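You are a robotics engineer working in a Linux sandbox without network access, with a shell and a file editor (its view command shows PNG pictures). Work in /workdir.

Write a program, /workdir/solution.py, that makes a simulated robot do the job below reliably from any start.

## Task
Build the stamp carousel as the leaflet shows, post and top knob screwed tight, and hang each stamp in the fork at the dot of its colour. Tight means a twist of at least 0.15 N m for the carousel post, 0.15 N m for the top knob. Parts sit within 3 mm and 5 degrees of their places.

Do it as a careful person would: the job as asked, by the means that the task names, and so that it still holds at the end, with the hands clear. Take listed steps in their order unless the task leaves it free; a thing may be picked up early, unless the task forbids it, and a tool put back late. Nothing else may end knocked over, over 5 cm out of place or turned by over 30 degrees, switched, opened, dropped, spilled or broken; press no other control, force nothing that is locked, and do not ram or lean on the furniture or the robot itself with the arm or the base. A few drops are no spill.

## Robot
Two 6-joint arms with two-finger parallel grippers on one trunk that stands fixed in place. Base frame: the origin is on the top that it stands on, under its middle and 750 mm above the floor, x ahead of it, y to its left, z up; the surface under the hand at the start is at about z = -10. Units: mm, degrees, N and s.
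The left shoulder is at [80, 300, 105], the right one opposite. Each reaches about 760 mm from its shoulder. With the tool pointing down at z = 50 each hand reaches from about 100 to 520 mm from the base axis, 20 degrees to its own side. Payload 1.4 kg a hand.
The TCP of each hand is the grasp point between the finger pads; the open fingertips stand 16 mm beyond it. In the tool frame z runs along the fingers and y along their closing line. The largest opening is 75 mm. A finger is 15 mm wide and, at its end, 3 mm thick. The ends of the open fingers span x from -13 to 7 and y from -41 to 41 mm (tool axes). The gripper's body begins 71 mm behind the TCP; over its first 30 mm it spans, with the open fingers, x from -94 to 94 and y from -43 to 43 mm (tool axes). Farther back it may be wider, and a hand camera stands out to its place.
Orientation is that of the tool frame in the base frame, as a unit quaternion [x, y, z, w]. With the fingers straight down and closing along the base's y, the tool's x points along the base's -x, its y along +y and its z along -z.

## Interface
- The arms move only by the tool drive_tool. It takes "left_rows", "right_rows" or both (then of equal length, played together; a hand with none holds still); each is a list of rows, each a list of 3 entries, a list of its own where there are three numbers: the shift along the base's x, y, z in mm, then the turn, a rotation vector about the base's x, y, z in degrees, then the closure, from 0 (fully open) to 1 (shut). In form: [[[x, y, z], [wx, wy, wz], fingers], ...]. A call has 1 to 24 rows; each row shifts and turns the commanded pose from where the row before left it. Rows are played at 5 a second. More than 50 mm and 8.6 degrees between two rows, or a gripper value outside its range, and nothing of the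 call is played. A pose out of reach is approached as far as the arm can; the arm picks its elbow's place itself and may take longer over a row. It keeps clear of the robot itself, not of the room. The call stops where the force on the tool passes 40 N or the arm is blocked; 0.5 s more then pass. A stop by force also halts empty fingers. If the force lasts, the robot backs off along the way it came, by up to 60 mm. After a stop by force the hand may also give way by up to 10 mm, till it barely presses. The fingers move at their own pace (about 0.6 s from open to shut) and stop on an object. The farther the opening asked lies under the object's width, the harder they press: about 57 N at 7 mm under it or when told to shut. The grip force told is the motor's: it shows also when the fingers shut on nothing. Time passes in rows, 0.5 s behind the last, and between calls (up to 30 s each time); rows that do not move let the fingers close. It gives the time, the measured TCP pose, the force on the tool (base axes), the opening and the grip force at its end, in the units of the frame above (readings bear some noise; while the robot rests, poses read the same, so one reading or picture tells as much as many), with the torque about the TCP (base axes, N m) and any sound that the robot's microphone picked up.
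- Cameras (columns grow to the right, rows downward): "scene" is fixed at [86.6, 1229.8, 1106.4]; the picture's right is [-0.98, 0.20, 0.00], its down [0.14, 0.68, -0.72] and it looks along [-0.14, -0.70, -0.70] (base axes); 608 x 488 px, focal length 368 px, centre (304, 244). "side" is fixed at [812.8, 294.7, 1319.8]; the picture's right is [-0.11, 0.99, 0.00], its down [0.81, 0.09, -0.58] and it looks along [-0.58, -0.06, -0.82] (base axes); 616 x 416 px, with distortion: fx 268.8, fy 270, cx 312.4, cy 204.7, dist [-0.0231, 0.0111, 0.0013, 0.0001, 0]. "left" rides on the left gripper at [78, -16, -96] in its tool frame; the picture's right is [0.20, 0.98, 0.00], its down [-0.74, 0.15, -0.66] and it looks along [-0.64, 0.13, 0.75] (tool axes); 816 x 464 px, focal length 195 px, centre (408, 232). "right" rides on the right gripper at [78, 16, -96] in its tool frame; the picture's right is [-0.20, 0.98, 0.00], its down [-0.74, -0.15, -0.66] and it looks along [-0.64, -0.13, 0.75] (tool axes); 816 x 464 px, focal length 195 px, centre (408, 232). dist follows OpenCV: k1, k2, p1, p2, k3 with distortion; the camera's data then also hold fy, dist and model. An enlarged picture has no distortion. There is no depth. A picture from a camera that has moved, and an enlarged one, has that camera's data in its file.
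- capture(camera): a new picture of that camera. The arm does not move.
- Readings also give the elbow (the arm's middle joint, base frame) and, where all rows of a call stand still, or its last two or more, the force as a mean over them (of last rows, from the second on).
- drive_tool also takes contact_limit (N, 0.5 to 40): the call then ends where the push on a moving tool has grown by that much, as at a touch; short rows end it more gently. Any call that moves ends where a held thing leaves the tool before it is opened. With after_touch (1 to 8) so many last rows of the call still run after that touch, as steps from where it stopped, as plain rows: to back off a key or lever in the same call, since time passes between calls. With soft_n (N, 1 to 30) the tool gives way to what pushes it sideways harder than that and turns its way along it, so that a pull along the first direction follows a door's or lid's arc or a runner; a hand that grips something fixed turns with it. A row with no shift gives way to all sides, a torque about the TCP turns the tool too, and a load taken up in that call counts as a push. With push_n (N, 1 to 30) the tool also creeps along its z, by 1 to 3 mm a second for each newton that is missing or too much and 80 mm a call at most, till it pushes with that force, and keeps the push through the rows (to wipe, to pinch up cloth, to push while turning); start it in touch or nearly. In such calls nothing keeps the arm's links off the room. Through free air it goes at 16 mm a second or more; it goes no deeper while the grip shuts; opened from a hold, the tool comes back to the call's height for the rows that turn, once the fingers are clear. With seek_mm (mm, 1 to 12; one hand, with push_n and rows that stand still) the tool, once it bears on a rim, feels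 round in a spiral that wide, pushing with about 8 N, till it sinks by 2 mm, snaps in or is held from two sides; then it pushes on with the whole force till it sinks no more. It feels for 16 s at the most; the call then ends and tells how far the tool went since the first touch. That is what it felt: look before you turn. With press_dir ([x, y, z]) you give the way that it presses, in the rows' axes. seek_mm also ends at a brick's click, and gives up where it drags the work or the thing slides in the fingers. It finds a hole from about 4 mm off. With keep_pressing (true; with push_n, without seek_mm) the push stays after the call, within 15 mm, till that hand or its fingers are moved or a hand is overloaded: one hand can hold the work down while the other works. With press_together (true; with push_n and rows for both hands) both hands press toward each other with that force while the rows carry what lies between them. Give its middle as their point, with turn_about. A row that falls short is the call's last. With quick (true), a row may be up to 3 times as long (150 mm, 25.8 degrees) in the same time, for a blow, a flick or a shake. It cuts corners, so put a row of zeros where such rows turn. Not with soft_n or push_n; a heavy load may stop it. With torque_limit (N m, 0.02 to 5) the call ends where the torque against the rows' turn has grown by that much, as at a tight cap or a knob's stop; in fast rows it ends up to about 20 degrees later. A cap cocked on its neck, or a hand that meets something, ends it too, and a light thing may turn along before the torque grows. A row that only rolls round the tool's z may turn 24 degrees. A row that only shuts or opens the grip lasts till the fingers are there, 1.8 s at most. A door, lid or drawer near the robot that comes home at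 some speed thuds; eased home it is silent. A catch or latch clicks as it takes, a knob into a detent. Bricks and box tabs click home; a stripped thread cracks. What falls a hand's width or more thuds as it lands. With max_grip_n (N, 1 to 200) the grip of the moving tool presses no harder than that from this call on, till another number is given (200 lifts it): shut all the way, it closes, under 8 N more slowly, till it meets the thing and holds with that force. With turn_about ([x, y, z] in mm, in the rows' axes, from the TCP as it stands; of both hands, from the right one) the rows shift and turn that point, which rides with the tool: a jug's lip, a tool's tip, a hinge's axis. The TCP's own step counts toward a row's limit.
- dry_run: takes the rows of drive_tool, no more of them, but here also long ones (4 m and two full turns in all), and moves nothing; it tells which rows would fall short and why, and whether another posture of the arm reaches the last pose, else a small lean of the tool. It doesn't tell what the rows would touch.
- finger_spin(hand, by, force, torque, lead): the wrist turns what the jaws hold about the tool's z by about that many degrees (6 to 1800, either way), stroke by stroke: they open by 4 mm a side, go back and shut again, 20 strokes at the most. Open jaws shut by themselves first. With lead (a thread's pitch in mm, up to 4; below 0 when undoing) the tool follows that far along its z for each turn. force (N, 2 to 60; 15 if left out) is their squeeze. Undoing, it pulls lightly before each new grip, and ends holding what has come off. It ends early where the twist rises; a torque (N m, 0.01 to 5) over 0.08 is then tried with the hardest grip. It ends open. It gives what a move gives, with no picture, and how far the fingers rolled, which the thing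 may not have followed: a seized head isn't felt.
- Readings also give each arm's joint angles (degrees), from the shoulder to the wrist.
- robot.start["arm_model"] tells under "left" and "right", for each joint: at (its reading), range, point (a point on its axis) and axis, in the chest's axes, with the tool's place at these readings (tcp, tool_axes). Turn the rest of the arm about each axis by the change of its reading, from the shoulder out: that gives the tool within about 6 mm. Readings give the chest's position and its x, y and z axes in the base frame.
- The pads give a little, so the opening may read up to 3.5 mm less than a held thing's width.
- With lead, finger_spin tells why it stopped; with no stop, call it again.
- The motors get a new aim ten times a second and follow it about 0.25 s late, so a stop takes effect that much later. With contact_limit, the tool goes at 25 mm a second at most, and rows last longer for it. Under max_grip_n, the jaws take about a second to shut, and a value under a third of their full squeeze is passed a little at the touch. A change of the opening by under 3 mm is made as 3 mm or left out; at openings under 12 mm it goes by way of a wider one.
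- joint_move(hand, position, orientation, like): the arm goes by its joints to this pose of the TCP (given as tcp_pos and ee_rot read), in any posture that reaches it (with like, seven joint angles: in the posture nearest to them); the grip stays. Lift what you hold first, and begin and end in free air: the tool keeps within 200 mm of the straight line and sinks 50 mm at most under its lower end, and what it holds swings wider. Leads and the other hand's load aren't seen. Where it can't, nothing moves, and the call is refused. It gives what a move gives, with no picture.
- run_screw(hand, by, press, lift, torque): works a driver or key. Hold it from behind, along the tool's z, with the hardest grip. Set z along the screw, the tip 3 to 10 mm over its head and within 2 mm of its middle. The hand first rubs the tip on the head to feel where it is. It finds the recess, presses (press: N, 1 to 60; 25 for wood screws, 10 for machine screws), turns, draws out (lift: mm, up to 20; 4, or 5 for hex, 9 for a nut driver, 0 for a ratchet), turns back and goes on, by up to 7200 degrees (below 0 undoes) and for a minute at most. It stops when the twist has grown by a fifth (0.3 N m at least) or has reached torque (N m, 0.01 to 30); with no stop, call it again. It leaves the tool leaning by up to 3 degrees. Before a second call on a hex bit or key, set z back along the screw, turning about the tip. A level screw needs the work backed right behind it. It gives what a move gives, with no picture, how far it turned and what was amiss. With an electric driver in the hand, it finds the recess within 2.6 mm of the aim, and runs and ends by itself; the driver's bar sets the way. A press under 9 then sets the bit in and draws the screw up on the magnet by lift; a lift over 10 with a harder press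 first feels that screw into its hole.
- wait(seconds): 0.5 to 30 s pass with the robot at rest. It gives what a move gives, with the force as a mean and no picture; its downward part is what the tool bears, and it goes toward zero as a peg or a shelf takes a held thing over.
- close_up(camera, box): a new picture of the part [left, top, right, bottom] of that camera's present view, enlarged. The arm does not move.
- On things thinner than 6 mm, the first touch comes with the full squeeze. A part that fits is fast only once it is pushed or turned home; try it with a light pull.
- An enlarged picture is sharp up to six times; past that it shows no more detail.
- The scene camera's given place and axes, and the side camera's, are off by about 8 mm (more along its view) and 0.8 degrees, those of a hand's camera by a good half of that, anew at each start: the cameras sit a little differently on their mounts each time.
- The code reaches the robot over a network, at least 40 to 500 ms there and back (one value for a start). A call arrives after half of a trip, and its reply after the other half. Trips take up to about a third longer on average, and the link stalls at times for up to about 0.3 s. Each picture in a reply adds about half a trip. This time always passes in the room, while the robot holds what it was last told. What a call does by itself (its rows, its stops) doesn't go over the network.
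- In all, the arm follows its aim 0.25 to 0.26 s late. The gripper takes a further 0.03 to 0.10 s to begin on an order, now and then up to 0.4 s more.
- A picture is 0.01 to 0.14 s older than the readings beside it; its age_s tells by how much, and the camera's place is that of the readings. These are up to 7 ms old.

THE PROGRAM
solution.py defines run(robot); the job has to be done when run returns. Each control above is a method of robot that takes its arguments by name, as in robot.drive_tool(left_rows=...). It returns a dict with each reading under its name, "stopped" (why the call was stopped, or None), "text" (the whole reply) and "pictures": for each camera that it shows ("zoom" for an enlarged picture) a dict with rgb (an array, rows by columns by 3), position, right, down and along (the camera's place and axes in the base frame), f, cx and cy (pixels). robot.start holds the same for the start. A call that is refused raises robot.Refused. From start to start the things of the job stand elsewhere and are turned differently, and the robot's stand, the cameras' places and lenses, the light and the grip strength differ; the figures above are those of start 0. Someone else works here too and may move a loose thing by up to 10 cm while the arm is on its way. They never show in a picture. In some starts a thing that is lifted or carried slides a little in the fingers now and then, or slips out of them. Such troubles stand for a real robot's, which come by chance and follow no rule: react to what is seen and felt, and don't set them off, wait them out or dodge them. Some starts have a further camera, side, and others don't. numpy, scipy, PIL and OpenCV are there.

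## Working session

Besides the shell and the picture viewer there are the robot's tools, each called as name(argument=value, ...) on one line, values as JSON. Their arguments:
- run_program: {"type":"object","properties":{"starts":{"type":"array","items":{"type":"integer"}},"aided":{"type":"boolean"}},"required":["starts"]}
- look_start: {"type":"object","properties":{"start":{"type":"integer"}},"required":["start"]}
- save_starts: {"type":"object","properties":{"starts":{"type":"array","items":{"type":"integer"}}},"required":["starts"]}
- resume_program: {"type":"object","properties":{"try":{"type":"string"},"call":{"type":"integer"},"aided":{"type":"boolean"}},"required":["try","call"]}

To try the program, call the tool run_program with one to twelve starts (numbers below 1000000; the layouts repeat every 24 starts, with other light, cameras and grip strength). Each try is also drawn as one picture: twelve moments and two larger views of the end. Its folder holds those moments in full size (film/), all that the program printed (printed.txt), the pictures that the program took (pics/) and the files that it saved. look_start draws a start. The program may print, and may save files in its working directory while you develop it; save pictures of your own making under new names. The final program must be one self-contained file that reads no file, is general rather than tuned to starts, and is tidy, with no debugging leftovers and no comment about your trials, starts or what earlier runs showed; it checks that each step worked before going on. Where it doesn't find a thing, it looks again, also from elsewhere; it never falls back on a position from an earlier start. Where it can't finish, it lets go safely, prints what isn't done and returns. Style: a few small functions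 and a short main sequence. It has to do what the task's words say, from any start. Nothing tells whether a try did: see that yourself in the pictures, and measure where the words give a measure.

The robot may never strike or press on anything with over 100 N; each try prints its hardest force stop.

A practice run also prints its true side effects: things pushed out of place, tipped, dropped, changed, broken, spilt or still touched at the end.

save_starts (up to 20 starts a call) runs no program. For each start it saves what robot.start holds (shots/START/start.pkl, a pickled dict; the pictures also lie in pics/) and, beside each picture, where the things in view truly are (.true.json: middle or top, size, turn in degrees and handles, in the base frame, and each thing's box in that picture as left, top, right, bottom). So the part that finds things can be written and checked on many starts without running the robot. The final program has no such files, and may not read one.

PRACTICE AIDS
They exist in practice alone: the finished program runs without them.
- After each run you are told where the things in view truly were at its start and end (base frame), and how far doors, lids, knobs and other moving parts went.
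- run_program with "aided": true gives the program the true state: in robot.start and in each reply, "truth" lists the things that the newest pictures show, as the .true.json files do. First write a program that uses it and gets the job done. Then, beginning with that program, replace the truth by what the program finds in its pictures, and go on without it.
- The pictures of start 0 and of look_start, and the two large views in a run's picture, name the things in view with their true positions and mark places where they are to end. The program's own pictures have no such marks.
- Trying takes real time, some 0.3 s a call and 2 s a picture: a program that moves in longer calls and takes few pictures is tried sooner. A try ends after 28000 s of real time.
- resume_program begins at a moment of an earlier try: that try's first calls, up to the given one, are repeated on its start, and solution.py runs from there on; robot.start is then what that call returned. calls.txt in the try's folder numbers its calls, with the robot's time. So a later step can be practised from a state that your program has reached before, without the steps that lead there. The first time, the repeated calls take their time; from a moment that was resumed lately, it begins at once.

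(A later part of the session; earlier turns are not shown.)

```bash
cd /workdir; cmp solution.py solution_055_clean.py && echo same; wc solution.py; cat src/55_find.py
```

```text
same
 1981 11746 90752 solution.py
# ---------------------------------------------------------------- finding the small parts

WOOD = 143, 116, 80
CERTAIN = 1.15
UPTURNED = .2  # odds for an upturned knob, which looks much like an upright one


def votes(colours, rgb):
    """The share of the views that show a colour, for each place."""
    shown = ~colours.mask[..., 0]
    return sum(likeness(seen, rgb) * sure for seen, sure in zip(colours.data, shown)) / (shown.sum(0) + 1)


def patches(cell, part, places, own, plain):
    """The places of a grid where a part's colour makes a small patch, best on plain ground; the clearest first."""
    ring = abs(norm(grid(*2 * [np.arange(-5, 6)])) - 5).reshape(11, 11, 1) < .6
    own_round, plain_round = (ndimage.convolve(share, ring / ring.sum()) for share in (own, plain))
    strength = (ndimage.gaussian_filter(own, (1, 1, 0)) - own_round) * (plain_round + .25)
    places, strength = places[strength > .06], strength[strength > .06]
    strength *= np.all([body.room(places) > 2 for body in cell.bodies()], 0)
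    strength *= (cell.desk.beside(places) < -10) & (norm((places - cell.foot.middle)[:, :2]) > 18)
    if part.lost_at is not None:
        strength *= np.exp(-norm(places - part.lost_at) / 200)
    while strength.any():
        place = places[strength.argmax()]
        strength[norm(places - place) < 30] = 0
        if list(resting_poses(cell, part, place)):
            yield place


def resting_poses(cell, part, place):
    """For each way that a part may rest with its colour at a place, the poses that it may be swung to."""
    column = np.linspace(place * (1, 1, 0), place, 50)
    ground = column[np.any([body.room(column) <= 0 for body in cell.bodies()], 0)][-1]
    level = ground[2] <= BOARD + 2 and min(abs(board.beside(place)) for board in cell.boards) > 2.2 * part.radius
    for rest in part.rests:
        rest = laid(part, rest, np.eye(4))
        core, propped = apply(rest, part.core), 0 < lean(rest) < 45
        if core[:, 2].min() - 16 < place[2] - ground[2] < core[:, 2].max() + 20 and not (propped and level):
            span = 360 if lean(rest) else 180 if isinstance(part, Stamp) else 1
            swings = np.arange(0, span, min(12, 600 / part.height))
            yield turned(EZ, swings, ground) @ pose(-core.mean(0) * (1, 1, 0)) @ rest


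def likeliest(part, views, poses):
    """The few of the poses that look best in the views, each shifted to where it does."""
    found = [(search(part, views, [T], 12 + part.height / 4, 3, disagree=2), part.T) for T in poses]
    return [T for _, T in sorted(found, key=itemgetter(0))[-3:]]


def try_pose(part, views, guess, others):
    """Fits a part in each view by itself, from a guess. Gives a score, up to about 2, and the poses.

    Where poses look alike, standing goes before lying, and lying before leaning."""
    scores, poses, tilt = [], [], 4 if lean(guess) > 1 else .7
    for view in views:
        share = track(part, view, [([guess], 11)], (3, 3, 3, tilt, tilt, 8), others)
        scores.append(share + search(part, [view], [part.T], 0, 1, others) - tilt / 40)
        poses.append(part.T)
    return np.mean(scores) - .1 * (1 < lean(guess) < 45), poses[np.argmax(scores)], poses


def label_vote(view, stamp, T):
    """Above zero where a view puts the label on the -y side of a stamp at T, below zero on the other.

    A side that shows neither lettered paper nor plain wood is hidden by something, and tells nothing."""
    stamp.T = T
    facing = unit(apply(inv(T), view.eye) - 10 * EZ)[1]
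    strip = apply(T, grid(np.arange(-13, 13, .5), [10.2 * np.sign(facing)], (9, 11, 13)))
    colours = sample(view.image, view.project(strip[view.shows(strip, [stamp])]))
    if len(colours) < 60:
        return 0
    shade = np.log(colours.mean(1) + 12)
    steps = abs(shade[6:] - shade[:-6])
    paper = np.percentile(steps, 70) > .08 and np.mean(abs(warmth(colours) - .06) < .14) > .5
    wood = np.percentile(steps, 90) < .07 and np.mean(abs(warmth(colours) - .3) < .13) > .8 and abs(facing) > .25
    return facing * (wood - 2 * paper)


def examine(cell, part, place):
    """Looks at a place from several sides. Gives how well the part fits what rests there, and in which pose."""
    ghost, views, others = copy.copy(part), [], cell.loose() + cell.stack(Wheel, Stamp)
    ways, best = list(resting_poses(cell, part, place)), (0, None)
    for arm in islice(viewpoints(cell, place), 6 if isinstance(part, Stamp) else 4):
        views = views[-1:] + [View(arm, place, 50 + 1.3 * part.height)]
        if len(views) < 2:
            continue
        guesses = [T for poses in ways for T in likeliest(ghost, views, poses)]
        fits = [try_pose(ghost, views, T, others) for T in guesses]
        score, T, poses = max(fits, key=lambda found: found[0] + UPTURNED * (lean(found[1]) > 150))
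        side = sum(map(label_vote, views, 2 * [ghost], poses)) if isinstance(part, Stamp) else 1
        search(ghost, views, [T @ turned(EZ, 180 * (side < 0))], 10, 2, others, np.arange(-8, 9, 2))
        best = max(best, (score if abs(side) > .2 else min(score, CERTAIN), ghost.T), key=itemgetter(0))
        if not .75 < best[0] <= CERTAIN:
            break
    return best


def find_parts(cell, views):
    """Looks for the small parts whose places are not known; the tall ones first, whose ends look like others."""
    spans = [np.arange(low, high, 5) for low, high in cell.desk.bounds.T[:2].clip(-650, 650)]
    places = apply(cell.desk.T, grid(*spans, (12, 20, 56, 90))).reshape(*map(len, spans), -1, 3)
    places = places if cell.wheel.mounted else places[:, :, :-1]
    colours = colours_at(views, places, cell.stack(Wheel))
    plain = votes(colours, WOOD)
    plain[..., 3:] = .5
    for part in sorted(cell.missing(), key=lambda part: -part.height):
        best = (.95 if np.ptp(part.rgb) > 40 else 1.04), None
        for place in islice(patches(cell, part, places, votes(colours, part.rgb), plain), 6):
            best = max(best, examine(cell, part, place), key=itemgetter(0))
            if best[0] > CERTAIN:
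                break
        part.T = best[1]


def survey(cell):
    """Calibrates the arms that are needed, and finds everything on the desk."""
    views = look_round(cell, cell.arms[0])
    cell.foot.mounted = True
    find_desk(cell, views)
    find_furnishings(cell, views)
    if min(board.T[1, 3] for board in cell.boards) < -150:
        views += look_round(cell, cell.arms[1])
    with suppress(Trouble):
        find_parts(cell, views)
        search_desk(cell)


def search_desk(cell):
    """Looks for missing parts round where they were lost, the carousel and the boards, and from the lookouts."""
    if cell.missing():
        places = [part.lost_at for part in cell.missing() if part.lost_at is not None]
        places += [body.T[:3, 3] for body in [cell.foot] + cell.boards]
        views = [View(arm) for place in places for arm in islice(viewpoints(cell, place), 3)]
        views += [view for arm in cell.arms if arm.ready for view in tour(cell, arm, LOOKOUTS[::2])]
        fit_boards(cell, views, (40, 40))
        find_parts(cell, views)
```

```bash
cd /workdir; cat src/30_view.py; cat src/25_parts.py; cat dev/t9.py; cat dev/t10.py
```

```text
# ---------------------------------------------------------------- pictures

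# Cuts through a finger, in the tool's frame: z, back x, front x, thickness.
FINGER = np.array([(16, -5.7, 5.7, 2.8), (-10.8, -30, 5.8, 7.6), (-22, -42, 6, 12.1), (-64, -94, 7, 31)])


def hand_blocks(gap):
    """Convex point sets that cover the hand as its own camera sees it."""
    blocks = [grid((-100, 7), (-50, 50), (-67, -120))]
    for side in (-1, 1):
        cuts = [grid((back - m, front + m), side * (gap / 2 + np.array([-m, thick + m])), [z + m])
                for (z, back, front, thick), m in zip(FINGER, (.6, .8, 1.2, 2.5))]
        blocks += [np.vstack(pair) for pair in zip(cuts, cuts[1:])]
    return blocks


def sample(image, uv):
    """The image's values at pixel positions; zero outside it."""
    flat = np.clip(uv, -9, 3e4).reshape(-1, 2).astype(np.float32)
    out = cv2.remap(image, np.resize(flat, (len(flat) // 512 + 1, 512, 2)), None, cv2.INTER_LINEAR)
    return out.reshape((-1,) + image.shape[2:])[:len(flat)].reshape(uv.shape[:-1] + image.shape[2:])


def likeness(colours, rgb):
    """How well colours match a given one, from 0 to 1, allowing for shade."""
    mix = np.float32([(1 / 3, 1, 0), (1 / 3, -1, 1), (1 / 3, 0, -1)])
    wanted = np.log(np.float32(rgb) + 12) @ mix
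    allowed = np.float32([.45, *.1 + .25 * abs(wanted[1:])])
    return np.exp(-norm((np.log(colours + 12) @ mix - wanted) / allowed) ** 2 / 2)


class View:
    """A new picture from a hand's camera, enlarged to a span in mm round a point if one is given."""

    def __init__(self, arm, point=None, span=None):
        if point is None:
            picture = arm.robot.capture(camera=arm.name)["pictures"][arm.name]
        else:
            picture = arm.robot.close_up(camera=arm.name, box=self.box(arm, point, span))["pictures"]["zoom"]
        self.f, self.centre = picture["f"], np.array([picture["cx"], picture["cy"]]) - .5
        self.arm, self.state, self.gap = arm, (arm.motors, arm.play), arm.gap
        self.image = cv2.GaussianBlur(np.float32(picture["rgb"] * arm.balance), (0, 0), 1.0)
        self.locate()

    @staticmethod
    def box(arm, point, span):
        whole = arm.robot.start["pictures"][arm.name]
        size, v = np.array(whole["rgb"].shape[1::-1]), apply(inv(arm.tool @ arm.camera), point)
        depth = max(v[2], 1)
        half = size / 2 * np.clip(whole["f"] * span * norm(v) / depth ** 2 / size[1], 1 / 6, 1)
        middle = np.clip(whole["f"] * v[:2] / depth + (whole["cx"], whole["cy"]), half, size - half)
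        return np.r_[middle - half, middle + half].round().astype(int).tolist()

    def locate(self):
        """Places the camera by the arm's present calibration, and masks the hand."""
        self.tool = self.arm.tool_at(*self.state)
        self.T = self.tool @ self.arm.camera
        self.eye = self.T[:3, 3]
        self.free = np.pad(np.full(np.array(self.image.shape[:2]) - 6, 2, np.uint8), 3)
        for block in hand_blocks(self.gap):
            outline = self.project(apply(self.tool, block)).clip(-3e4, 3e4).astype(np.int32)
            cv2.fillConvexPoly(self.free, cv2.convexHull(outline), 1)

    def project(self, points):
        v = (points - self.eye) @ self.T[:3, :3]
        return self.centre + self.f * v[..., :2] / np.maximum(v[..., 2:], .01)

    def scale(self, point):
        """Pixels to the millimetre at a point."""
        return self.f / max((point - self.eye) @ self.T[:3, 2], 30)

    def open_at(self, points, uv):
        """Whether the hand leaves points in sight at the given pixels."""
        points, eye = apply(inv(self.tool), points), apply(inv(self.tool), self.eye)
        exits = points + (eye - points) * (5 - points[..., :1]) / (eye[0] - points[..., :1] + 1e-9)
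        between = (np.maximum(abs(points), abs(exits))[..., 1] < self.gap / 2 + 1) & (exits[..., 2] > -60)
        return sample(self.free, uv) > ((points[..., 0] < 8) & ~between)

    def shows(self, points, bodies=()):
        shown = self.open_at(points, self.project(points))
        for body in bodies:
            shown[shown] = ~body.hides(points[shown], self.eye)
        return shown

    def edges(self, body, others=()):
        """The points of a body's edges that should be in sight, with their directions."""
        step = max(6 / self.scale(body.T[:3, 3]), norm(body.bounds[1] - body.bounds[0]) / 120)
        points, along = joined(body.edges(apply(inv(body.T), self.eye), step))
        points, along = apply(body.T, points), along @ body.T[:3, :3].T
        shown = self.shows(points, {body, *others})
        return points[shown], along[shown]

    def trace(self, points, along):
        """Where edge points fall in the picture, and their normals there."""
        uv = self.project(points)
        return uv, unit(self.project(points + .1 * along) - uv)[:, ::-1] * [1, -1]

    def contrast(self, body, shifts, blur, others=()):
        """For each shift of a body, how well its edges stand out within blur (mm)."""
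        points, along = (column[::len(column) // 120 + 1] for column in self.edges(body, others))
        across = self.trace(points, along)[1] * max(1.5, blur * self.scale(body.T[:3, 3]))
        uv = self.project(points + shifts[:, None])
        a, b = sample(self.image, uv + across), sample(self.image, uv - across)
        free = self.open_at(points, uv + across) & self.open_at(points, uv - across)
        step = (a - b) / ((a + b).mean(-1, keepdims=True) / 2 + 25) * free[..., None]
        step /= np.hypot(norm(step), .25)[..., None]
        return np.sqrt((step[:, 1:] * step[:, :-1]).sum(-1).clip(0)).sum(1) / (len(points) + 8)

    def tint(self, body, shifts):
        """For each shift of a body, how much of it shows its own colour."""
        if body.rgb is None:
            return 0
        points = apply(body.T, body.core)
        uv = self.project(points + shifts[:, None])
        return (likeness(sample(self.image, uv), body.rgb) * self.open_at(points, uv)).mean(1)

    def match(self, points, along, origin, reach):
        """Seeks each point's edge within reach (pixels) along its normal.

        Gives the offsets, how clear each edge is, and how the offsets answer to a twist about origin."""
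        uv, normal = self.trace(points, along)
        k = np.arange(-reach - 1, reach + 1.01, .5)
        line, aside = uv[:, None] + k[:, None] * normal[:, None], normal[:, None, ::-1] * [1, -1]
        colour = sum(sample(self.image, line + a * aside) for a in (-2, 0, 2)) / 3
        slope = norm(colour[:, 2:] - colour[:, :-2]) / (colour.mean((1, 2))[:, None] + 25)
        a, b, c = slope[:, :-2], slope[:, 1:-1], slope[:, 2:]
        merit = b * (b >= a) * (b >= c) * np.exp(-(k[2:-2] / reach) ** 2) * self.open_at(points[:, None], line[:, 2:-2])
        best = np.arange(len(uv)), merit.argmax(1)
        a, b, c = a[best], b[best], c[best]
        offset = k[2:-2][best[1]] + .5 * np.clip(.5 * (a - c) / (a - 2 * b + c - 1e-9), -1, 1)
        pull = 10 * np.stack([((self.project(points + .1 * axis) - uv) * normal).sum(1) for axis in AXES], 1)
        return (offset, np.clip(b / .03, 0, 1) ** 2 * (merit[best] > 0),
                np.c_[pull, np.radians(np.cross(points - origin, pull))])


def robust_step(matches, sofar, prior):
    """The twist that best meets the matched edges, and their information on it."""
    offset, clear, slope, noise = (np.concatenate(column) for column in zip(*matches))
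    step = np.zeros(6)
    for widen in (3, 2, 1.5, 1, 1):
        trust = clear / noise ** 2 / (1 + ((offset - slope @ step) / (widen * noise)) ** 2) / 6
        information = slope.T * trust @ slope
        step = np.linalg.solve(information + prior, slope.T @ (trust * offset) - prior @ sofar)
    met = (abs(offset - slope @ step) < 1.5 * noise) * clear
    return step, information, met.sum() / (len(met) + 8)


def fit(body, views, spread, others=(), reach=3., frame=np.eye(4)):
    """Moves a body onto its edges in the views; spread is the doubt in its pose along the frame's axes.

    Gives the share of the edges that were met, and the information on the pose."""
    start, axes = body.T, np.kron(np.eye(2), frame[:3, :3]) / spread
    for mm in np.r_[np.geomspace(reach, .5, 5), .5]:
        origin, matches = body.T[:3, 3], []
        for view in views:
            pixels = np.clip(mm * view.scale(origin), 2, 30)
            points, along = view.edges(body, others)
            matches.append((*view.match(points, along, origin, pixels), np.full(len(points), pixels / 4)))
        step, information, share = robust_step(matches, twist_between(start, body.T), axes @ axes.T)
        body.T = nudged(body.T, step)
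    return share, information


def search(body, views, poses, radius, step, others=(), heights=(0,), axes=AXES, disagree=0):
    """Puts the body at the one of the poses, shifted within radius, where it stands out best. Gives that score.

    The views may disagree on the shift by some steps."""
    span = step * np.arange(-(radius // step), radius // step + 1)
    shifts, scores = grid(span, span, heights) @ axes, []
    for body.T in poses:
        seen = [view.contrast(body, shifts, .6 * step, others) + view.tint(body, shifts) / 2 for view in views]
        seen = np.reshape(seen, (len(views), len(span), len(span), -1))
        for _ in range(disagree):
            seen = .05 * seen + .95 * ndimage.maximum_filter(seen, (1, 3, 3, 1))
        scores.append(seen.mean(0).ravel())
    which, shift = np.unravel_index(np.argmax(scores), np.shape(scores))
    body.T = pose(shifts[shift]) @ poses[which]
    return np.max(scores)


def track(body, view, stages, spread, others=(), frame=np.eye(4), heights=(0,)):
    """Fits a body, searching ever wider sets of poses till it fits well. Gives the share of its edges met."""
    best = -1, body.T
    for poses, radius in stages:
        search(body, [view], poses, radius, max(1.3, radius / 7), others, heights, frame[:3, :3].T)
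        share = fit(body, [view], spread, others, 2.5, frame)[0]
        if share > best[0] + .06:
            best = share, body.T
        if share > .6:
            break
    share, body.T = best
    return share


# ---------------------------------------------------------------- shapes

# The dots, anticlockwise round the wheel, as they look where its grey is 130.
COLOURS = {"red": (140, 43, 39), "blue": (40, 57, 116), "green": (42, 92, 54), "yellow": (175, 137, 34),
           "purple": (88, 51, 107), "white": (185, 180, 166), "orange": (170, 81, 35), "black": (40, 38, 37)}
BOARD = 8
PROPPED = pose(turn=20 * heading(np.arange(42, 139, 24)))


class Body:
    """A solid with a pose T. Subclasses give its bounds, edges and distance."""
    T = rgb = None

    def hides(self, points, eye):
        start = apply(inv(self.T), points)
        ray = apply(inv(self.T), eye) - start + 1e-9
        walls = (self.bounds[:, None] - start) / ray
        near, far = walls.min(0).max(1).clip(0), walls.max(0).min(1).clip(max=1)
        crossing = far > near
        depths = np.linspace(near[crossing], far[crossing], 40)
        crossing[crossing] = self.holds(start[crossing] + depths[..., None] * ray[crossing]).any(0)
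        return crossing

    def holds(self, points):
        return self.distance(points) < -.15

    def room(self, places):
        return self.distance(apply(inv(self.T), places))

    def leeway(self, distance, radii):
        """What the distances to balls of the hand count for in a grasp."""
        return distance


class Box(Body):
    def __init__(self, low, high, T=None):
        self.bounds, self.T = np.array([low, high], float), T

    def distance(self, points):
        beyond = np.maximum(self.bounds[0] - points, points - self.bounds[1])
        return norm(beyond.clip(0)) + beyond.max(-1).clip(max=0)

    def edges(self, eye, step):
        corners = grid(*self.bounds.T)
        return [segments(corners[[i, i | bit]], step) for i in range(8) for bit in (1, 2, 4) if not i & bit]


class Board(Box):
    """A flat top, which the fingertips, but not the bulk of the hand, may come nearer to than to other things."""

    def __init__(self, width, length, T=None):
        super().__init__((-width / 2, -length / 2, -900), (width / 2, length / 2, 0), T)

    def edges(self, eye, step):
        return [segments(grid(*self.bounds.T)[[1, 3, 7, 5, 1]], step)]

    def beside(self, places):
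        """How far places lie outside its outline; below zero within it."""
        return self.room(places - 400 * EZ)

    def leeway(self, distance, radii):
        return np.maximum(4 * distance - 2 * (radii - 1.4).clip(max=12), distance)


class Leaflet(Box):
    """A card on a light stand, which a finger may brush. Its z points out of the print."""

    def __init__(self, T):
        super().__init__((-210, 0, -400), (210, 297, 0), T)

    edges = Board.edges

    def leeway(self, distance, radii):
        return distance + 6


class Balls(Body):
    def __init__(self, centres, radii):
        self.centres, self.radii, self.T = centres, radii, np.eye(4)
        self.bounds = np.array([centres.min(0) - radii.max(), centres.max(0) + radii.max()])

    def distance(self, points):
        return np.min([norm(points - centre) - r for centre, r in zip(self.centres, self.radii)], 0)


class Group(Body):
    """Parts that move as one with the first of them."""

    def __init__(self, parts):
        self.first, self.bounds = parts[0], parts[0].bounds
        self.places = {part: inv(self.T) @ part.T for part in parts}

    @property
    def T(self):
        return self.first.T

    @T.setter
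    def T(self, T):
        for part, place in self.places.items():
            part.T = T @ place

    def hides(self, points, eye):
        return np.any([part.hides(points, eye) for part in self.places], 0)

    def edges(self, eye, step):
        return [(apply(place, points), along @ place[:3, :3].T) for part, place in self.places.items()
                for points, along in part.edges(apply(inv(place), eye), step)]


class Part(Body):
    """A turned part: a profile of (radius, height), where it is pinched, and the tilts it may rest at."""

    def __init__(self, name, profile, bore=0, pinch=0, newtons=.2, rgb=None, rests=()):
        self.name, self.profile, self.bore, self.pinch = name, np.array(profile, float), bore, pinch
        self.rgb, self.rests = rgb, turned(EX, [0, *rests])
        self.radius, self.height = self.profile.max(0)
        self.width = 2 * np.interp(pinch, *self.profile.T[::-1])
        self.bounds = np.array([[-self.radius, -self.radius, 0], [self.radius, self.radius, self.height]])
        steps = zip(self.profile, self.profile[1:])
        self.bands = [(a, b) for a, b in steps if b[1] - a[1] > max(3, abs(b[0] - a[0]))]
        self.newtons, self.in_hand, self.lost_at, self.mounted, self.done = newtons, None, None, False, False

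    @property
    def middle(self):
        return apply(self.T, self.height / 2 * EZ)

    def lose(self):
        if self.T is not None:
            self.T, self.lost_at, self.mounted, self.done = None, self.middle * (1, 1, 0), False, False

    @cached_property
    def outline(self):
        return np.unique(joined(Part.edges(self, 99 * EX, 20) + self.edges(99 * EX, 20))[0], axis=0)

    @cached_property
    def core(self):
        """Points that show the part's colour from any side."""
        heights = np.linspace(self.profile[0, 1], self.height, 12)[1:-1]
        radii = .7 * np.interp(heights, *self.profile.T[::-1])
        return np.vstack([z * EZ + r * heading(np.arange(0, 360, 600 / r)) for z, r in zip(heights, radii)])

    def distance(self, points):
        out, up = norm(points[..., :2]), points[..., 2]
        beyond = [(out - max(a[0], b[0]), np.maximum(a[1] - up, up - b[1])) for a, b in self.bands]
        return np.min([np.hypot(r.clip(0), z.clip(0)) + np.maximum(r, z).clip(max=0) for r, z in beyond], 0)

    def holds(self, points):
        out, up = norm(points[..., :2]), points[..., 2]
        wall = np.minimum(*(np.interp(up + d, *self.profile.T[::-1], 0, 0) for d in (-.15, .15)))
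        return (out < wall - .15) & (out >= 1.04 * self.bore)

    def edges(self, eye, step):
        rims = [p for p in self.profile if p[0]] + [(self.bore, z) for z in (0, self.height) if self.bore]
        found = [circle(z * EZ, r, step) for r, z in rims]
        for (r0, z0), (r1, z1) in self.bands:
            facing = (r0 + (r1 - r0) * (eye[2] - z0) / (z1 - z0)) / (norm(eye[:2]) + 1e-9)
            if r1 and abs(facing) < 1:
                for side in heading(bearing(eye) + np.degrees(np.arccos(facing)) * np.array([-1, 1])):
                    found.append(segments([r0 * side + z0 * EZ, r1 * side + z1 * EZ], step))
        return found


class Stamp(Part):
    CHIN, block = 45.5, Box((-20, -10, 3), (20, 10, 17.2))

    def __init__(self, colour):
        handle = [(7.35, 17.2), (4.5, 22), (4.5, self.CHIN), (11.5, self.CHIN), (11.5, 57.6), (0, 60)]
        super().__init__(colour + " stamp", handle, pinch=56, rgb=COLOURS[colour], rests=(78, 88, 97))
        self.colour, self.radius = colour, 23
        self.rests = np.vstack([self.rests, turned(EY, [84, 93, 102, 111]), PROPPED])
        self.bounds[:, 0], self.head = (-20, 20), Part(self.name, handle[3:], rgb=self.rgb)

    def distance(self, points):
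        return np.minimum(super().distance(points), self.block.distance(points))

    def holds(self, points):
        return super().holds(points) | self.block.holds(points)

    def edges(self, eye, step):
        return super().edges(eye, step) + self.block.edges(eye, step)


class Wheel(Part):
    """Fork k points along 45 k degrees; COLOURS lists the dots in that order."""
    PLATE, DOT_RING, SLOT_END, SLOT_HALF = 4, 43, 62.8, 5.28

    def __init__(self):
        super().__init__("wheel", [(89.3, 0), (89.3, 4), (13.95, 4), (13.95, 18.85)], bore=4.2, pinch=13, newtons=2.3)

    def holds(self, points):
        across = heading((bearing(points) + 22.5) % 45 - 22.5) * norm(points[..., :2])[..., None]
        return super().holds(points) & ((across[..., 0] < self.SLOT_END) | (abs(across[..., 1]) > self.SLOT_HALF))

    def edges(self, eye, step):
        found = [circle(self.height * EZ, r, step) for r in (self.bore, self.width / 2)]
        rim = self.radius * heading(np.linspace(6, 39, 5))
        slot = np.array([(self.SLOT_END, self.SLOT_HALF, 0), (82.5, self.SLOT_HALF, 0)])
        points, along = joined([circle(self.DOT_RING * EX, 7.9, step), segments(rim - self.PLATE * EZ, step),
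                                segments(np.vstack([slot[::-1] * (1, -1, 1), slot, rim]), step)])
        return found + [(apply(T, points + self.PLATE * EZ), apply(T, along)) for T in turned(EZ, 45 * np.arange(8))]


def make_parts():
    post = [(13.1, 0), (13.1, 14), (8, 17), (8, 52), (4, 52), (4, 91.9), (2.9, 91.9), (2.9, 100.5), (2, 101.3)]
    knob = [(8.9, 0), (8.9, 12), (15.3, 12), (15, 22.2), (0, 25)]
    parts = [Part("foot", [(60, .3), (60, 12), (3, 16), (3, 26.9), (2.1, 27.8)]),
             Part("post", post, pinch=38, newtons=1.3, rgb=(92, 90, 85), rests=(91, 97)),
             Part("collar", [(12, 0), (12, 11)], bore=4.3, pinch=7.5, rgb=(95, 74, 27), rests=(32, 90)),
             Wheel(),
             Part("spacer", [(11, 0), (11, 9.4)], bore=4.3, pinch=7, rgb=(180, 174, 163), rests=(32, 90)),
             Part("knob", knob, pinch=17, rgb=(45, 44, 44), rests=(25, 62, 90, 170)),
             *map(Stamp, COLOURS)]
    return {part.name: part for part in parts}


from off import *
import off,re
out=[]
for d in sorted(glob.glob('/workdir/runs/05[01346]_*')+glob.glob('/workdir/runs/04[38]_*')):
    if not os.path.exists(d+'/fits.pkl'):continue
    run=d.split('/')[-1];off._RC.clear();N=notes(run)
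    for l in open(d+'/log.txt'):
        m=re.match(r'\[(\d+) .* #(\d+) examine (\w+(?: stamp)?) (\S+) .* lean (\S+) .* err \[(.*)\] y(\S+) t(\S+)',l)
        if not m or float(m[4])<.8:continue
        x=N[int(m[2])]
        try:v=note_view(run,x)
        except Exception:continue
        P=make_parts();p=P[m[3]];p.T=x[1][0][1];pts=apply(p.T,p.core);uv=v.project(pts)
        out.append((run,int(m[1]),int(m[2]),m[3],float(m[4]),float(m[5]),norm(np.array(m[6].split(),float)),sample(v.image,uv),v.open_at(pts,uv)))
pickle.dump(out,open('/tmp/t9.pkl','wb'))
from off import *
D=pickle.load(open('/tmp/t9.pkl','rb'));P=make_parts()
for n,p in P.items():
    R=[(r,(likeness(r[7],p.rgb)*r[8]).mean()) for r in D if r[3]==n and r[4]>.95]
    if not R:continue
    g=[t for r,t in R if r[6]<15];b=[(r[0][:3]+r[0][9:],r[2],r[4],round(float(t),2)) for r,t in R if r[6]>30]
    print(n,len(g),np.percentile(g,[0,1,5,50,95]).round(2),'false:',len(b),b[:10])
for r in D:
    if 'stamp' in r[3] and r[4]>.95 and r[6]<15:
        t={c:round(float((likeness(r[7],rgb)*r[8]).mean()),2) for c,rgb in COLOURS.items()};c=max(t,key=t.get)
        if c!=r[3].split()[0]:print(r[:6],c,t[c],t[r[3].split()[0]])
```

```bash
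cd /workdir; cat src/70_build.py src/80_main.py
```

```text
# ---------------------------------------------------------------- assembly

SEATS = {"post": 16, "collar": 68, "wheel": 79, "spacer": 98, "knob": 108}
THREADS = {"post": 4, "knob": 5}
TIGHT, AT_STOP = .15, .36
TIGHTENING_TURN = 36
FORK, FORK_APPROACH, SLOT_PLAY = 67.8, 112, .8
LABEL = grid(np.linspace(-16, 16, 17), [-10.3], np.arange(0, 20, .4))


def feel_tip(arm, T):
    """Rests the held part on a tip, to either side of its bore. Gives how far over the pose it then stands."""
    heights = []
    for aside in T @ inv(arm.load.in_hand) @ pose([5.5 * EY, -5.5 * EY]):
        arm.rock(lifted(aside, 9))
        heights.append(touch_down(arm, aside))
        arm.rock(lifted(aside, heights[-1] + 5))
    return max(heights)


def slip_over(arm, T, overlap):
    """Lowers the held part over a tip; by touch where it sinks too little to tell by eye."""
    if overlap < 5:
        T = lifted(T, feel_tip(arm, T) - overlap)
        hover(arm, lifted(T, overlap + 3))
    return lower(arm, T, min(5.5, overlap / 2))


def stack_on(cell, part):
    """Puts a part over the stud or the post."""
    foot, seat = cell.foot, SEATS[part.name] + THREADS.get(part.name, 0)
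    tip = max(apply(below.T, below.height * EZ)[2] for below in cell.stack(Part)) - foot.T[2, 3]
    if not cell.wheel.mounted:
        clear_round(cell, foot.middle, cell.wheel.radius + 10, part, cell.parts["collar"], cell.wheel)
    arm, spin = fetch(cell, part, foot.T @ lifted(np.eye(4), [seat, tip + 22]))
    for above in (18, 6, 6, 6):
        measure_load(cell, arm)
        hover(arm, foot.T @ lifted(spin, tip + above))
        if part is not cell.wheel:
            refit_stack(cell, arm)
        if above < 10 and slip_over(arm, foot.T @ lifted(spin, seat), tip - seat - 1):
            break
    else:
        raise Trouble(f"the {part.name} does not go down")
    part.T, part.mounted = foot.T @ lifted(spin, seat), True
    release(arm, part)
    return arm


def arc(part, hold, start, end):
    """The tool's poses while it turns a part clockwise from one angle to another."""
    angles = np.linspace(start, end, 25)[1:]
    return part.T @ lifted(turned(EZ, -angles), -angles / 150) @ hold


def tighten(arm, part, hold, start, rubbing):
    """Turns on in small steps, pressing down so that the foot stays put. Gives the twists and the angle reached."""
    twists = []
    pinch(arm, part, 200)
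    for end in start + np.arange(4, TIGHTENING_TURN + 1, 4):
        arm.through(arc(part, hold, end - 4, end), press=10)
        twists.append(arm.twist - rubbing)
        if not .07 < max(twists) < AT_STOP:
            break
    arm.follow(arm.q[None], .25)
    return twists, end


def screw(cell, part):
    """Spins a part down with a light grip, which slips at the seat, then tightens it with a firm one."""
    proud = np.clip(part.T[2, 3] - seat(cell, part)[2, 3], 0, THREADS[part.name])
    costs = grasp_costs(cell, part, [lifted(part.T, -proud), part.T])
    room = clockwise_room(costs < max(14, costs.min() + 8)).clip(max=195)
    costs = np.where(room >= 75, costs / 4 - room / 15, np.inf)
    sweep, (_, arm, tilt, turn) = room.flat[costs.argmin()], cheapest(cell, (costs[None], part.T))
    hold, rubbing, tight_steps = grasp(part, tilt, turn), [], 0
    reach_for(cell, arm, part, hold)
    for _ in range(0, 360 * (THREADS[part.name] + 4), sweep - TIGHTENING_TURN):
        end = sweep - TIGHTENING_TURN * (proud - sweep / 360 < .5)
        pinch(arm, part, max(8, 200 / part.width))
        arm.through(arc(part, hold, 0, end), 1)
        rubbing.append(arm.twist)
        if end < sweep:
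            twists, end = tighten(arm, part, hold, end, np.clip(np.median(rubbing), .1, .15))
            tight_steps += sum(twist > TIGHT for twist in twists)
            if tight_steps >= 8 or max(twists) >= AT_STOP:
                print(f"The {part.name} is tightened with {max(twists):.2f} N m.")
                part.T = seat(cell, part)
                release(arm, part)
                return arm
        arm.grip(part.width + 14)
        sunk = min(proud, end / 360)
        part.T, proud = lifted(part.T, -sunk), proud - sunk
        arm.through(arc(part, hold, end, 0), 2, quick=True)
        arm.rock(part.T @ hold)
    raise Trouble(f"the {part.name} does not tighten")


def fork(cell, stamp, out=FORK, above=0):
    """A stamp's pose at the fork of its colour, label outward."""
    facing = cell.wheel.T @ turned(EZ, 45 * list(COLOURS).index(stamp.colour))
    return facing @ turned(EZ, 90, (out, 0, Wheel.PLATE - Stamp.CHIN + above))


def steer(cell, arm, out, above, tolerance):
    """Brings the held stamp, by eye, to a place before its fork or in it.

    In the fork the wheel hides most of the stamp, but the neck must then lie within the slot's play."""
    stamp, chin = arm.load, pose(Stamp.CHIN * EZ)
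    for _ in range(3):
        hover(arm, fork(cell, stamp, out, above))
        refit_stack(cell, arm)
        if out > cell.wheel.radius:
            measure_load(cell, arm)
        else:
            aside = (inv(fork(cell, stamp)) @ stamp.T @ chin)[0, 3]
            stamp.T = stamp.T @ pose((np.clip(aside, -SLOT_PLAY, SLOT_PLAY) - aside) * EX)
            stamp.in_hand = inv(arm.tool) @ stamp.T
        miss = twist_between(stamp.T @ chin, fork(cell, stamp, out, above) @ chin)
        if norm(miss * (1, 1, .4, .2, .2, .6)) < tolerance:
            break


def unhang(cell, stamp):
    """Draws a stamp out of its fork and puts it down."""
    way = [stamp.T, fork(cell, stamp, FORK_APPROACH, 10) @ inv(fork(cell, stamp)) @ stamp.T]
    _, arm, tilt, turn = cheapest(cell, (grasp_costs(cell, stamp, way)[None], stamp.T))
    clasp(cell, arm, stamp, grasp(stamp, tilt, turn))
    arm.haven = way[1] @ inv(stamp.in_hand)
    hover(arm, lifted(stamp.T, 8), 3)
    hover(arm, way[1], 4)
    leave_load(cell, arm)


def hang(cell, stamp):
    """Slides a stamp into its fork; one that hangs there badly is first taken out."""
    way = [fork(cell, stamp), fork(cell, stamp, FORK_APPROACH, 10)]
    clear_round(cell, way[1][:3, 3], stamp.radius + 8, stamp)
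    if stamp.mounted:
        unhang(cell, stamp)
    arm, _ = fetch(cell, stamp, way)
    steer(cell, arm, 102, 10, 2.5)
    steer(cell, arm, FORK + 2, 8, 4)
    steer(cell, arm, FORK, .5, 1.5)
    stamp.T, stamp.mounted = fork(cell, stamp), True
    release(arm, stamp)
    return arm


def seat(cell, part):
    return fork(cell, part) if isinstance(part, Stamp) else cell.foot.T @ pose(SEATS[part.name] * EZ)


def check_seat(cell, arm, part):
    """Looks whether a part is at its place on the carousel. Tells whether it sits well there."""
    place, shown = seat(cell, part), copy.copy(getattr(part, "head", part))
    others = [body for body in cell.stack(Part, Stamp) if body is not part]
    poses = [place, fork(cell, part, FORK + 12)] if isinstance(part, Stamp) else [place]
    view = View(arm, apply(place, shown.core.mean(0)), np.ptp(shown.core) + 40)
    share = track(shown, view, [(poses, 6)], (3, 3, .3, .3, .3, .1), others)
    good = norm((shown.T - place)[:3, 3]) < 2.2
    if share + search(shown, [view], [shown.T], 0, 1, others) < 1.05:
        part.lose()
    else:
        part.T, part.mounted = place if good else shown.T, True
    return part.mounted and good


def label_lines(view, wheel, T):
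    """How clearly a view shows straight lines along the label of a stamp at T."""
    strip = apply(T, LABEL).reshape(17, -1, 3)
    shade, shown = np.log(sample(view.image, view.project(strip))[..., 2] + 12), view.shows(strip, [wheel])
    steps = np.diff(shade)[:, :-3] * shown[:, 4:] * shown[:, :-4]
    return norm(steps.mean(0)) * (unit(apply(inv(T), view.eye))[1] < -.3)


def hangs_square(cell, stamp):
    """Looks under the wheel's rim at a stamp's label, to tell whether it faces straight out of its fork."""
    carousel, angles = Group(cell.stack(Part, Wheel, Stamp)), np.arange(-90, 90.1, .5)
    known, lines, side, turn = carousel.T, 0 * angles, 0, 0
    for arm in islice(viewpoints(cell, apply(stamp.T, (0, -30, 10)), -stamp.T[:3, 1]), 4):
        with suppress(Trouble):
            refit_stack(cell, arm)
            place, view = fork(cell, stamp), View(arm, apply(stamp.T, LABEL.mean(0)), 70)
            lines += [label_lines(view, cell.wheel, T) for T in place @ turned(EZ, angles)]
            if lines.max() > .3:
                side += label_vote(view, stamp, place @ turned(EZ, angles[lines.argmax()]))
                turn = angles[lines.argmax()] + 180 * (side < -.2)
        carousel.T = known
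        if abs(side) > .8 and (abs(turn) < 2 or lines.max() > 1.2):
            break
    stamp.T = fork(cell, stamp) @ turned(EZ, turn)
    return abs(turn) < 3.2


def install(cell, part):
    """Puts a part in its place, screws it tight if it has a thread, and checks how it sits."""
    arm = None
    if isinstance(part, Stamp):
        arm = None if part.done else hang(cell, part)
    elif not part.mounted:
        arm = stack_on(cell, part)
    if part.name in THREADS:
        arm = screw(cell, part)
    if arm:
        refit_stack(cell, arm)
        if part is not cell.wheel and not check_seat(cell, arm, part):
            raise Trouble(f"the {part.name} does not sit right")
        if isinstance(part, Stamp) and not hangs_square(cell, part):
            raise Trouble(f"the {part.name} hangs askew")
    part.done = True


# ---------------------------------------------------------------- recovery

def free_hand(cell, arm):
    """Draws a hand back into the open, and puts down what it still holds."""
    if arm.load:
        arm.grip(0, CARRYING_GRIP)
        arm.load = arm.load if arm.pinches(arm.load) else None
    if not arm.load and not arm.opening:
        arm.grip(max(arm.gap, cell.handled.width) + 12)
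    start = arm.tool
    way_out = 15 * EZ if arm.haven is None else (arm.haven - start)[:3, 3]
    if norm(way_out) > 4:
        arm.haven = None
        with suppress(Trouble):
            arm.line(lifted(start, max(0, way_out[2])))
            arm.line(pose(way_out) @ start)
            arm.haven = arm.tool
    arm.commands.clear()
    if arm.load:
        leave_load(cell, arm)


def respot(cell, group, spot, levels):
    """Finds the wheel or the foot again, first near where it was. Gives the arm that looks at it."""
    before = group.T
    for middle in (T[:3, 3] for T in (before, cell.boards[0].T, cell.foot.T)):
        places = middle * (1, 1, 0) + grid(*2 * [np.arange(-140, 141, 4)], levels)
        for arm in islice(viewpoints(cell, middle), 3):
            if spot(group, View(arm), places) > .45:
                return next(viewpoints(cell, group.T[:3, 3]), arm)
            group.T = before
    raise Trouble(f"cannot find the {group.first.name}")


def refit_fallen(cell, arm, wheel):
    """Measures the wheel where it may lie aslant on other things."""
    stages = [(np.vstack(tipped(wheel.T, angle)[:, None] @ spins(wheel, np.arange(-12, 13, 4))), 21)
              for angle in (5, 11, 17, 23)]
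    if track(wheel, close_view(arm, wheel), stages, 6 * [15], cell.stack(Part), heights=np.arange(-20, 21, 5)) < .55:
        raise Trouble("cannot make out how the wheel lies")


def relocate(cell):
    """Finds the wheel and the carousel again."""
    wheel, stand = cell.wheel, Group(cell.stack(Part))
    levels = [SEATS["wheel"]] if wheel.done else [SEATS["wheel"], BOARD, BOARD + 22]
    arm = respot(cell, Group([wheel] + cell.stack(Stamp)), spot_wheel, levels)
    wheel.mounted = wheel.T[2, 3] > SEATS["collar"]
    if wheel.mounted:
        stand.T = pose(wheel.T[:3, 3] * (1, 1, 0))
    else:
        refit_fallen(cell, arm, wheel)
        arm = respot(cell, stand, spot_foot, [0])
    refit_stack(cell, arm)


def inspect(cell, parts):
    """Looks from several sides whether parts are at their places on the carousel."""
    doubtful = parts
    for arm in islice(viewpoints(cell, cell.stack(Part)[-1].middle), 3):
        refit_stack(cell, arm)
        doubtful = [part for part in doubtful if not check_seat(cell, arm, part)]
        if not doubtful:
            break
    for part in parts:
        part.done = part not in doubtful and isinstance(part, Stamp) and hangs_square(cell, part)


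def recheck_round(cell, place):
    """Looks whether the loose parts near a place still rest as they did."""
    near = [part for part in cell.loose() if part is not cell.wheel and norm((part.middle - place)[:2]) < 75]
    for arm in islice(viewpoints(cell, place), 1 if near else 0):
        for part in near:
            try:
                refit(cell, arm, part)
            except Trouble:
                part.lose()


def recover(cell, part):
    """Frees the hands, and finds out anew where the carousel and the parts in doubt are."""
    try:
        for arm in cell.arms:
            free_hand(cell, arm)
    finally:
        for doubtful in {part, cell.handled} - {None, cell.wheel, *(arm.load for arm in cell.arms)}:
            if not doubtful.mounted:
                doubtful.lose()
    relocate(cell)
    inspect(cell, {part, *cell.stack(Stamp)} - {cell.wheel})
    if cell.handled in cell.missing():
        recheck_round(cell, cell.handled.lost_at)
    search_desk(cell)
    if part.T is None:
        raise Trouble(f"cannot find the {part.name}")


# ---------------------------------------------------------------- the job

HANGING_ORDER = ["yellow", "green", "blue", "red", "black", "orange", "white", "purple"]
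TRIES = 10


def undone(cell):
    names = [*SEATS, *(colour + " stamp" for colour in HANGING_ORDER)]
    return [cell.parts[name] for name in names if not cell.parts[name].done]


def attempt(robot, cell, part, make_room):
    """Tries once to install a part. After the last one, it checks that all stamps still hang."""
    try:
        if cell.upset or part.T is None:
            recover(cell, part)
        cell.upset = False
        if make_room and not part.mounted:
            clear_round(cell, part.middle, part.radius + 30, part, cell.wheel)
        install(cell, part)
        if not undone(cell):
            inspect(cell, cell.stack(Stamp))
    except (Trouble, ValueError, robot.Refused) as trouble:
        print(f"Setback with the {part.name}: {trouble}")
        cell.upset, part.done = True, False
        for arm in cell.arms:
            arm.shunned.append(arm.q)


def build(robot, cell):
    """Installs the parts in their order; a stamp that cannot be hung is passed over."""
    tries = Counter()
    while pending := [part for part in undone(cell) if tries[part] < TRIES or part.name in SEATS]:
        if tries[pending[0]] == TRIES:
            break
        tries[pending[0]] += 1
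        attempt(robot, cell, pending[0], make_room=tries[pending[0]] % 4 == 0)


def stand_clear(robot, cell):
    for arm in 2 * cell.arms:
        with suppress(Trouble, ValueError, robot.Refused):
            free_hand(cell, arm)
            if abs(arm.q - arm.berth).max() > 8:
                travel(cell, arm, arm.berth)


def run(robot):
    cell = Cell(robot)
    try:
        survey(cell)
        build(robot, cell)
    except (Trouble, ValueError, robot.Refused) as trouble:
        print(f"Cannot begin: {trouble}")
    stand_clear(robot, cell)
    left = ", ".join(part.name for part in undone(cell))
    print(f"Not done: {left}" if left else "The carousel is built and all stamps hang.")
```

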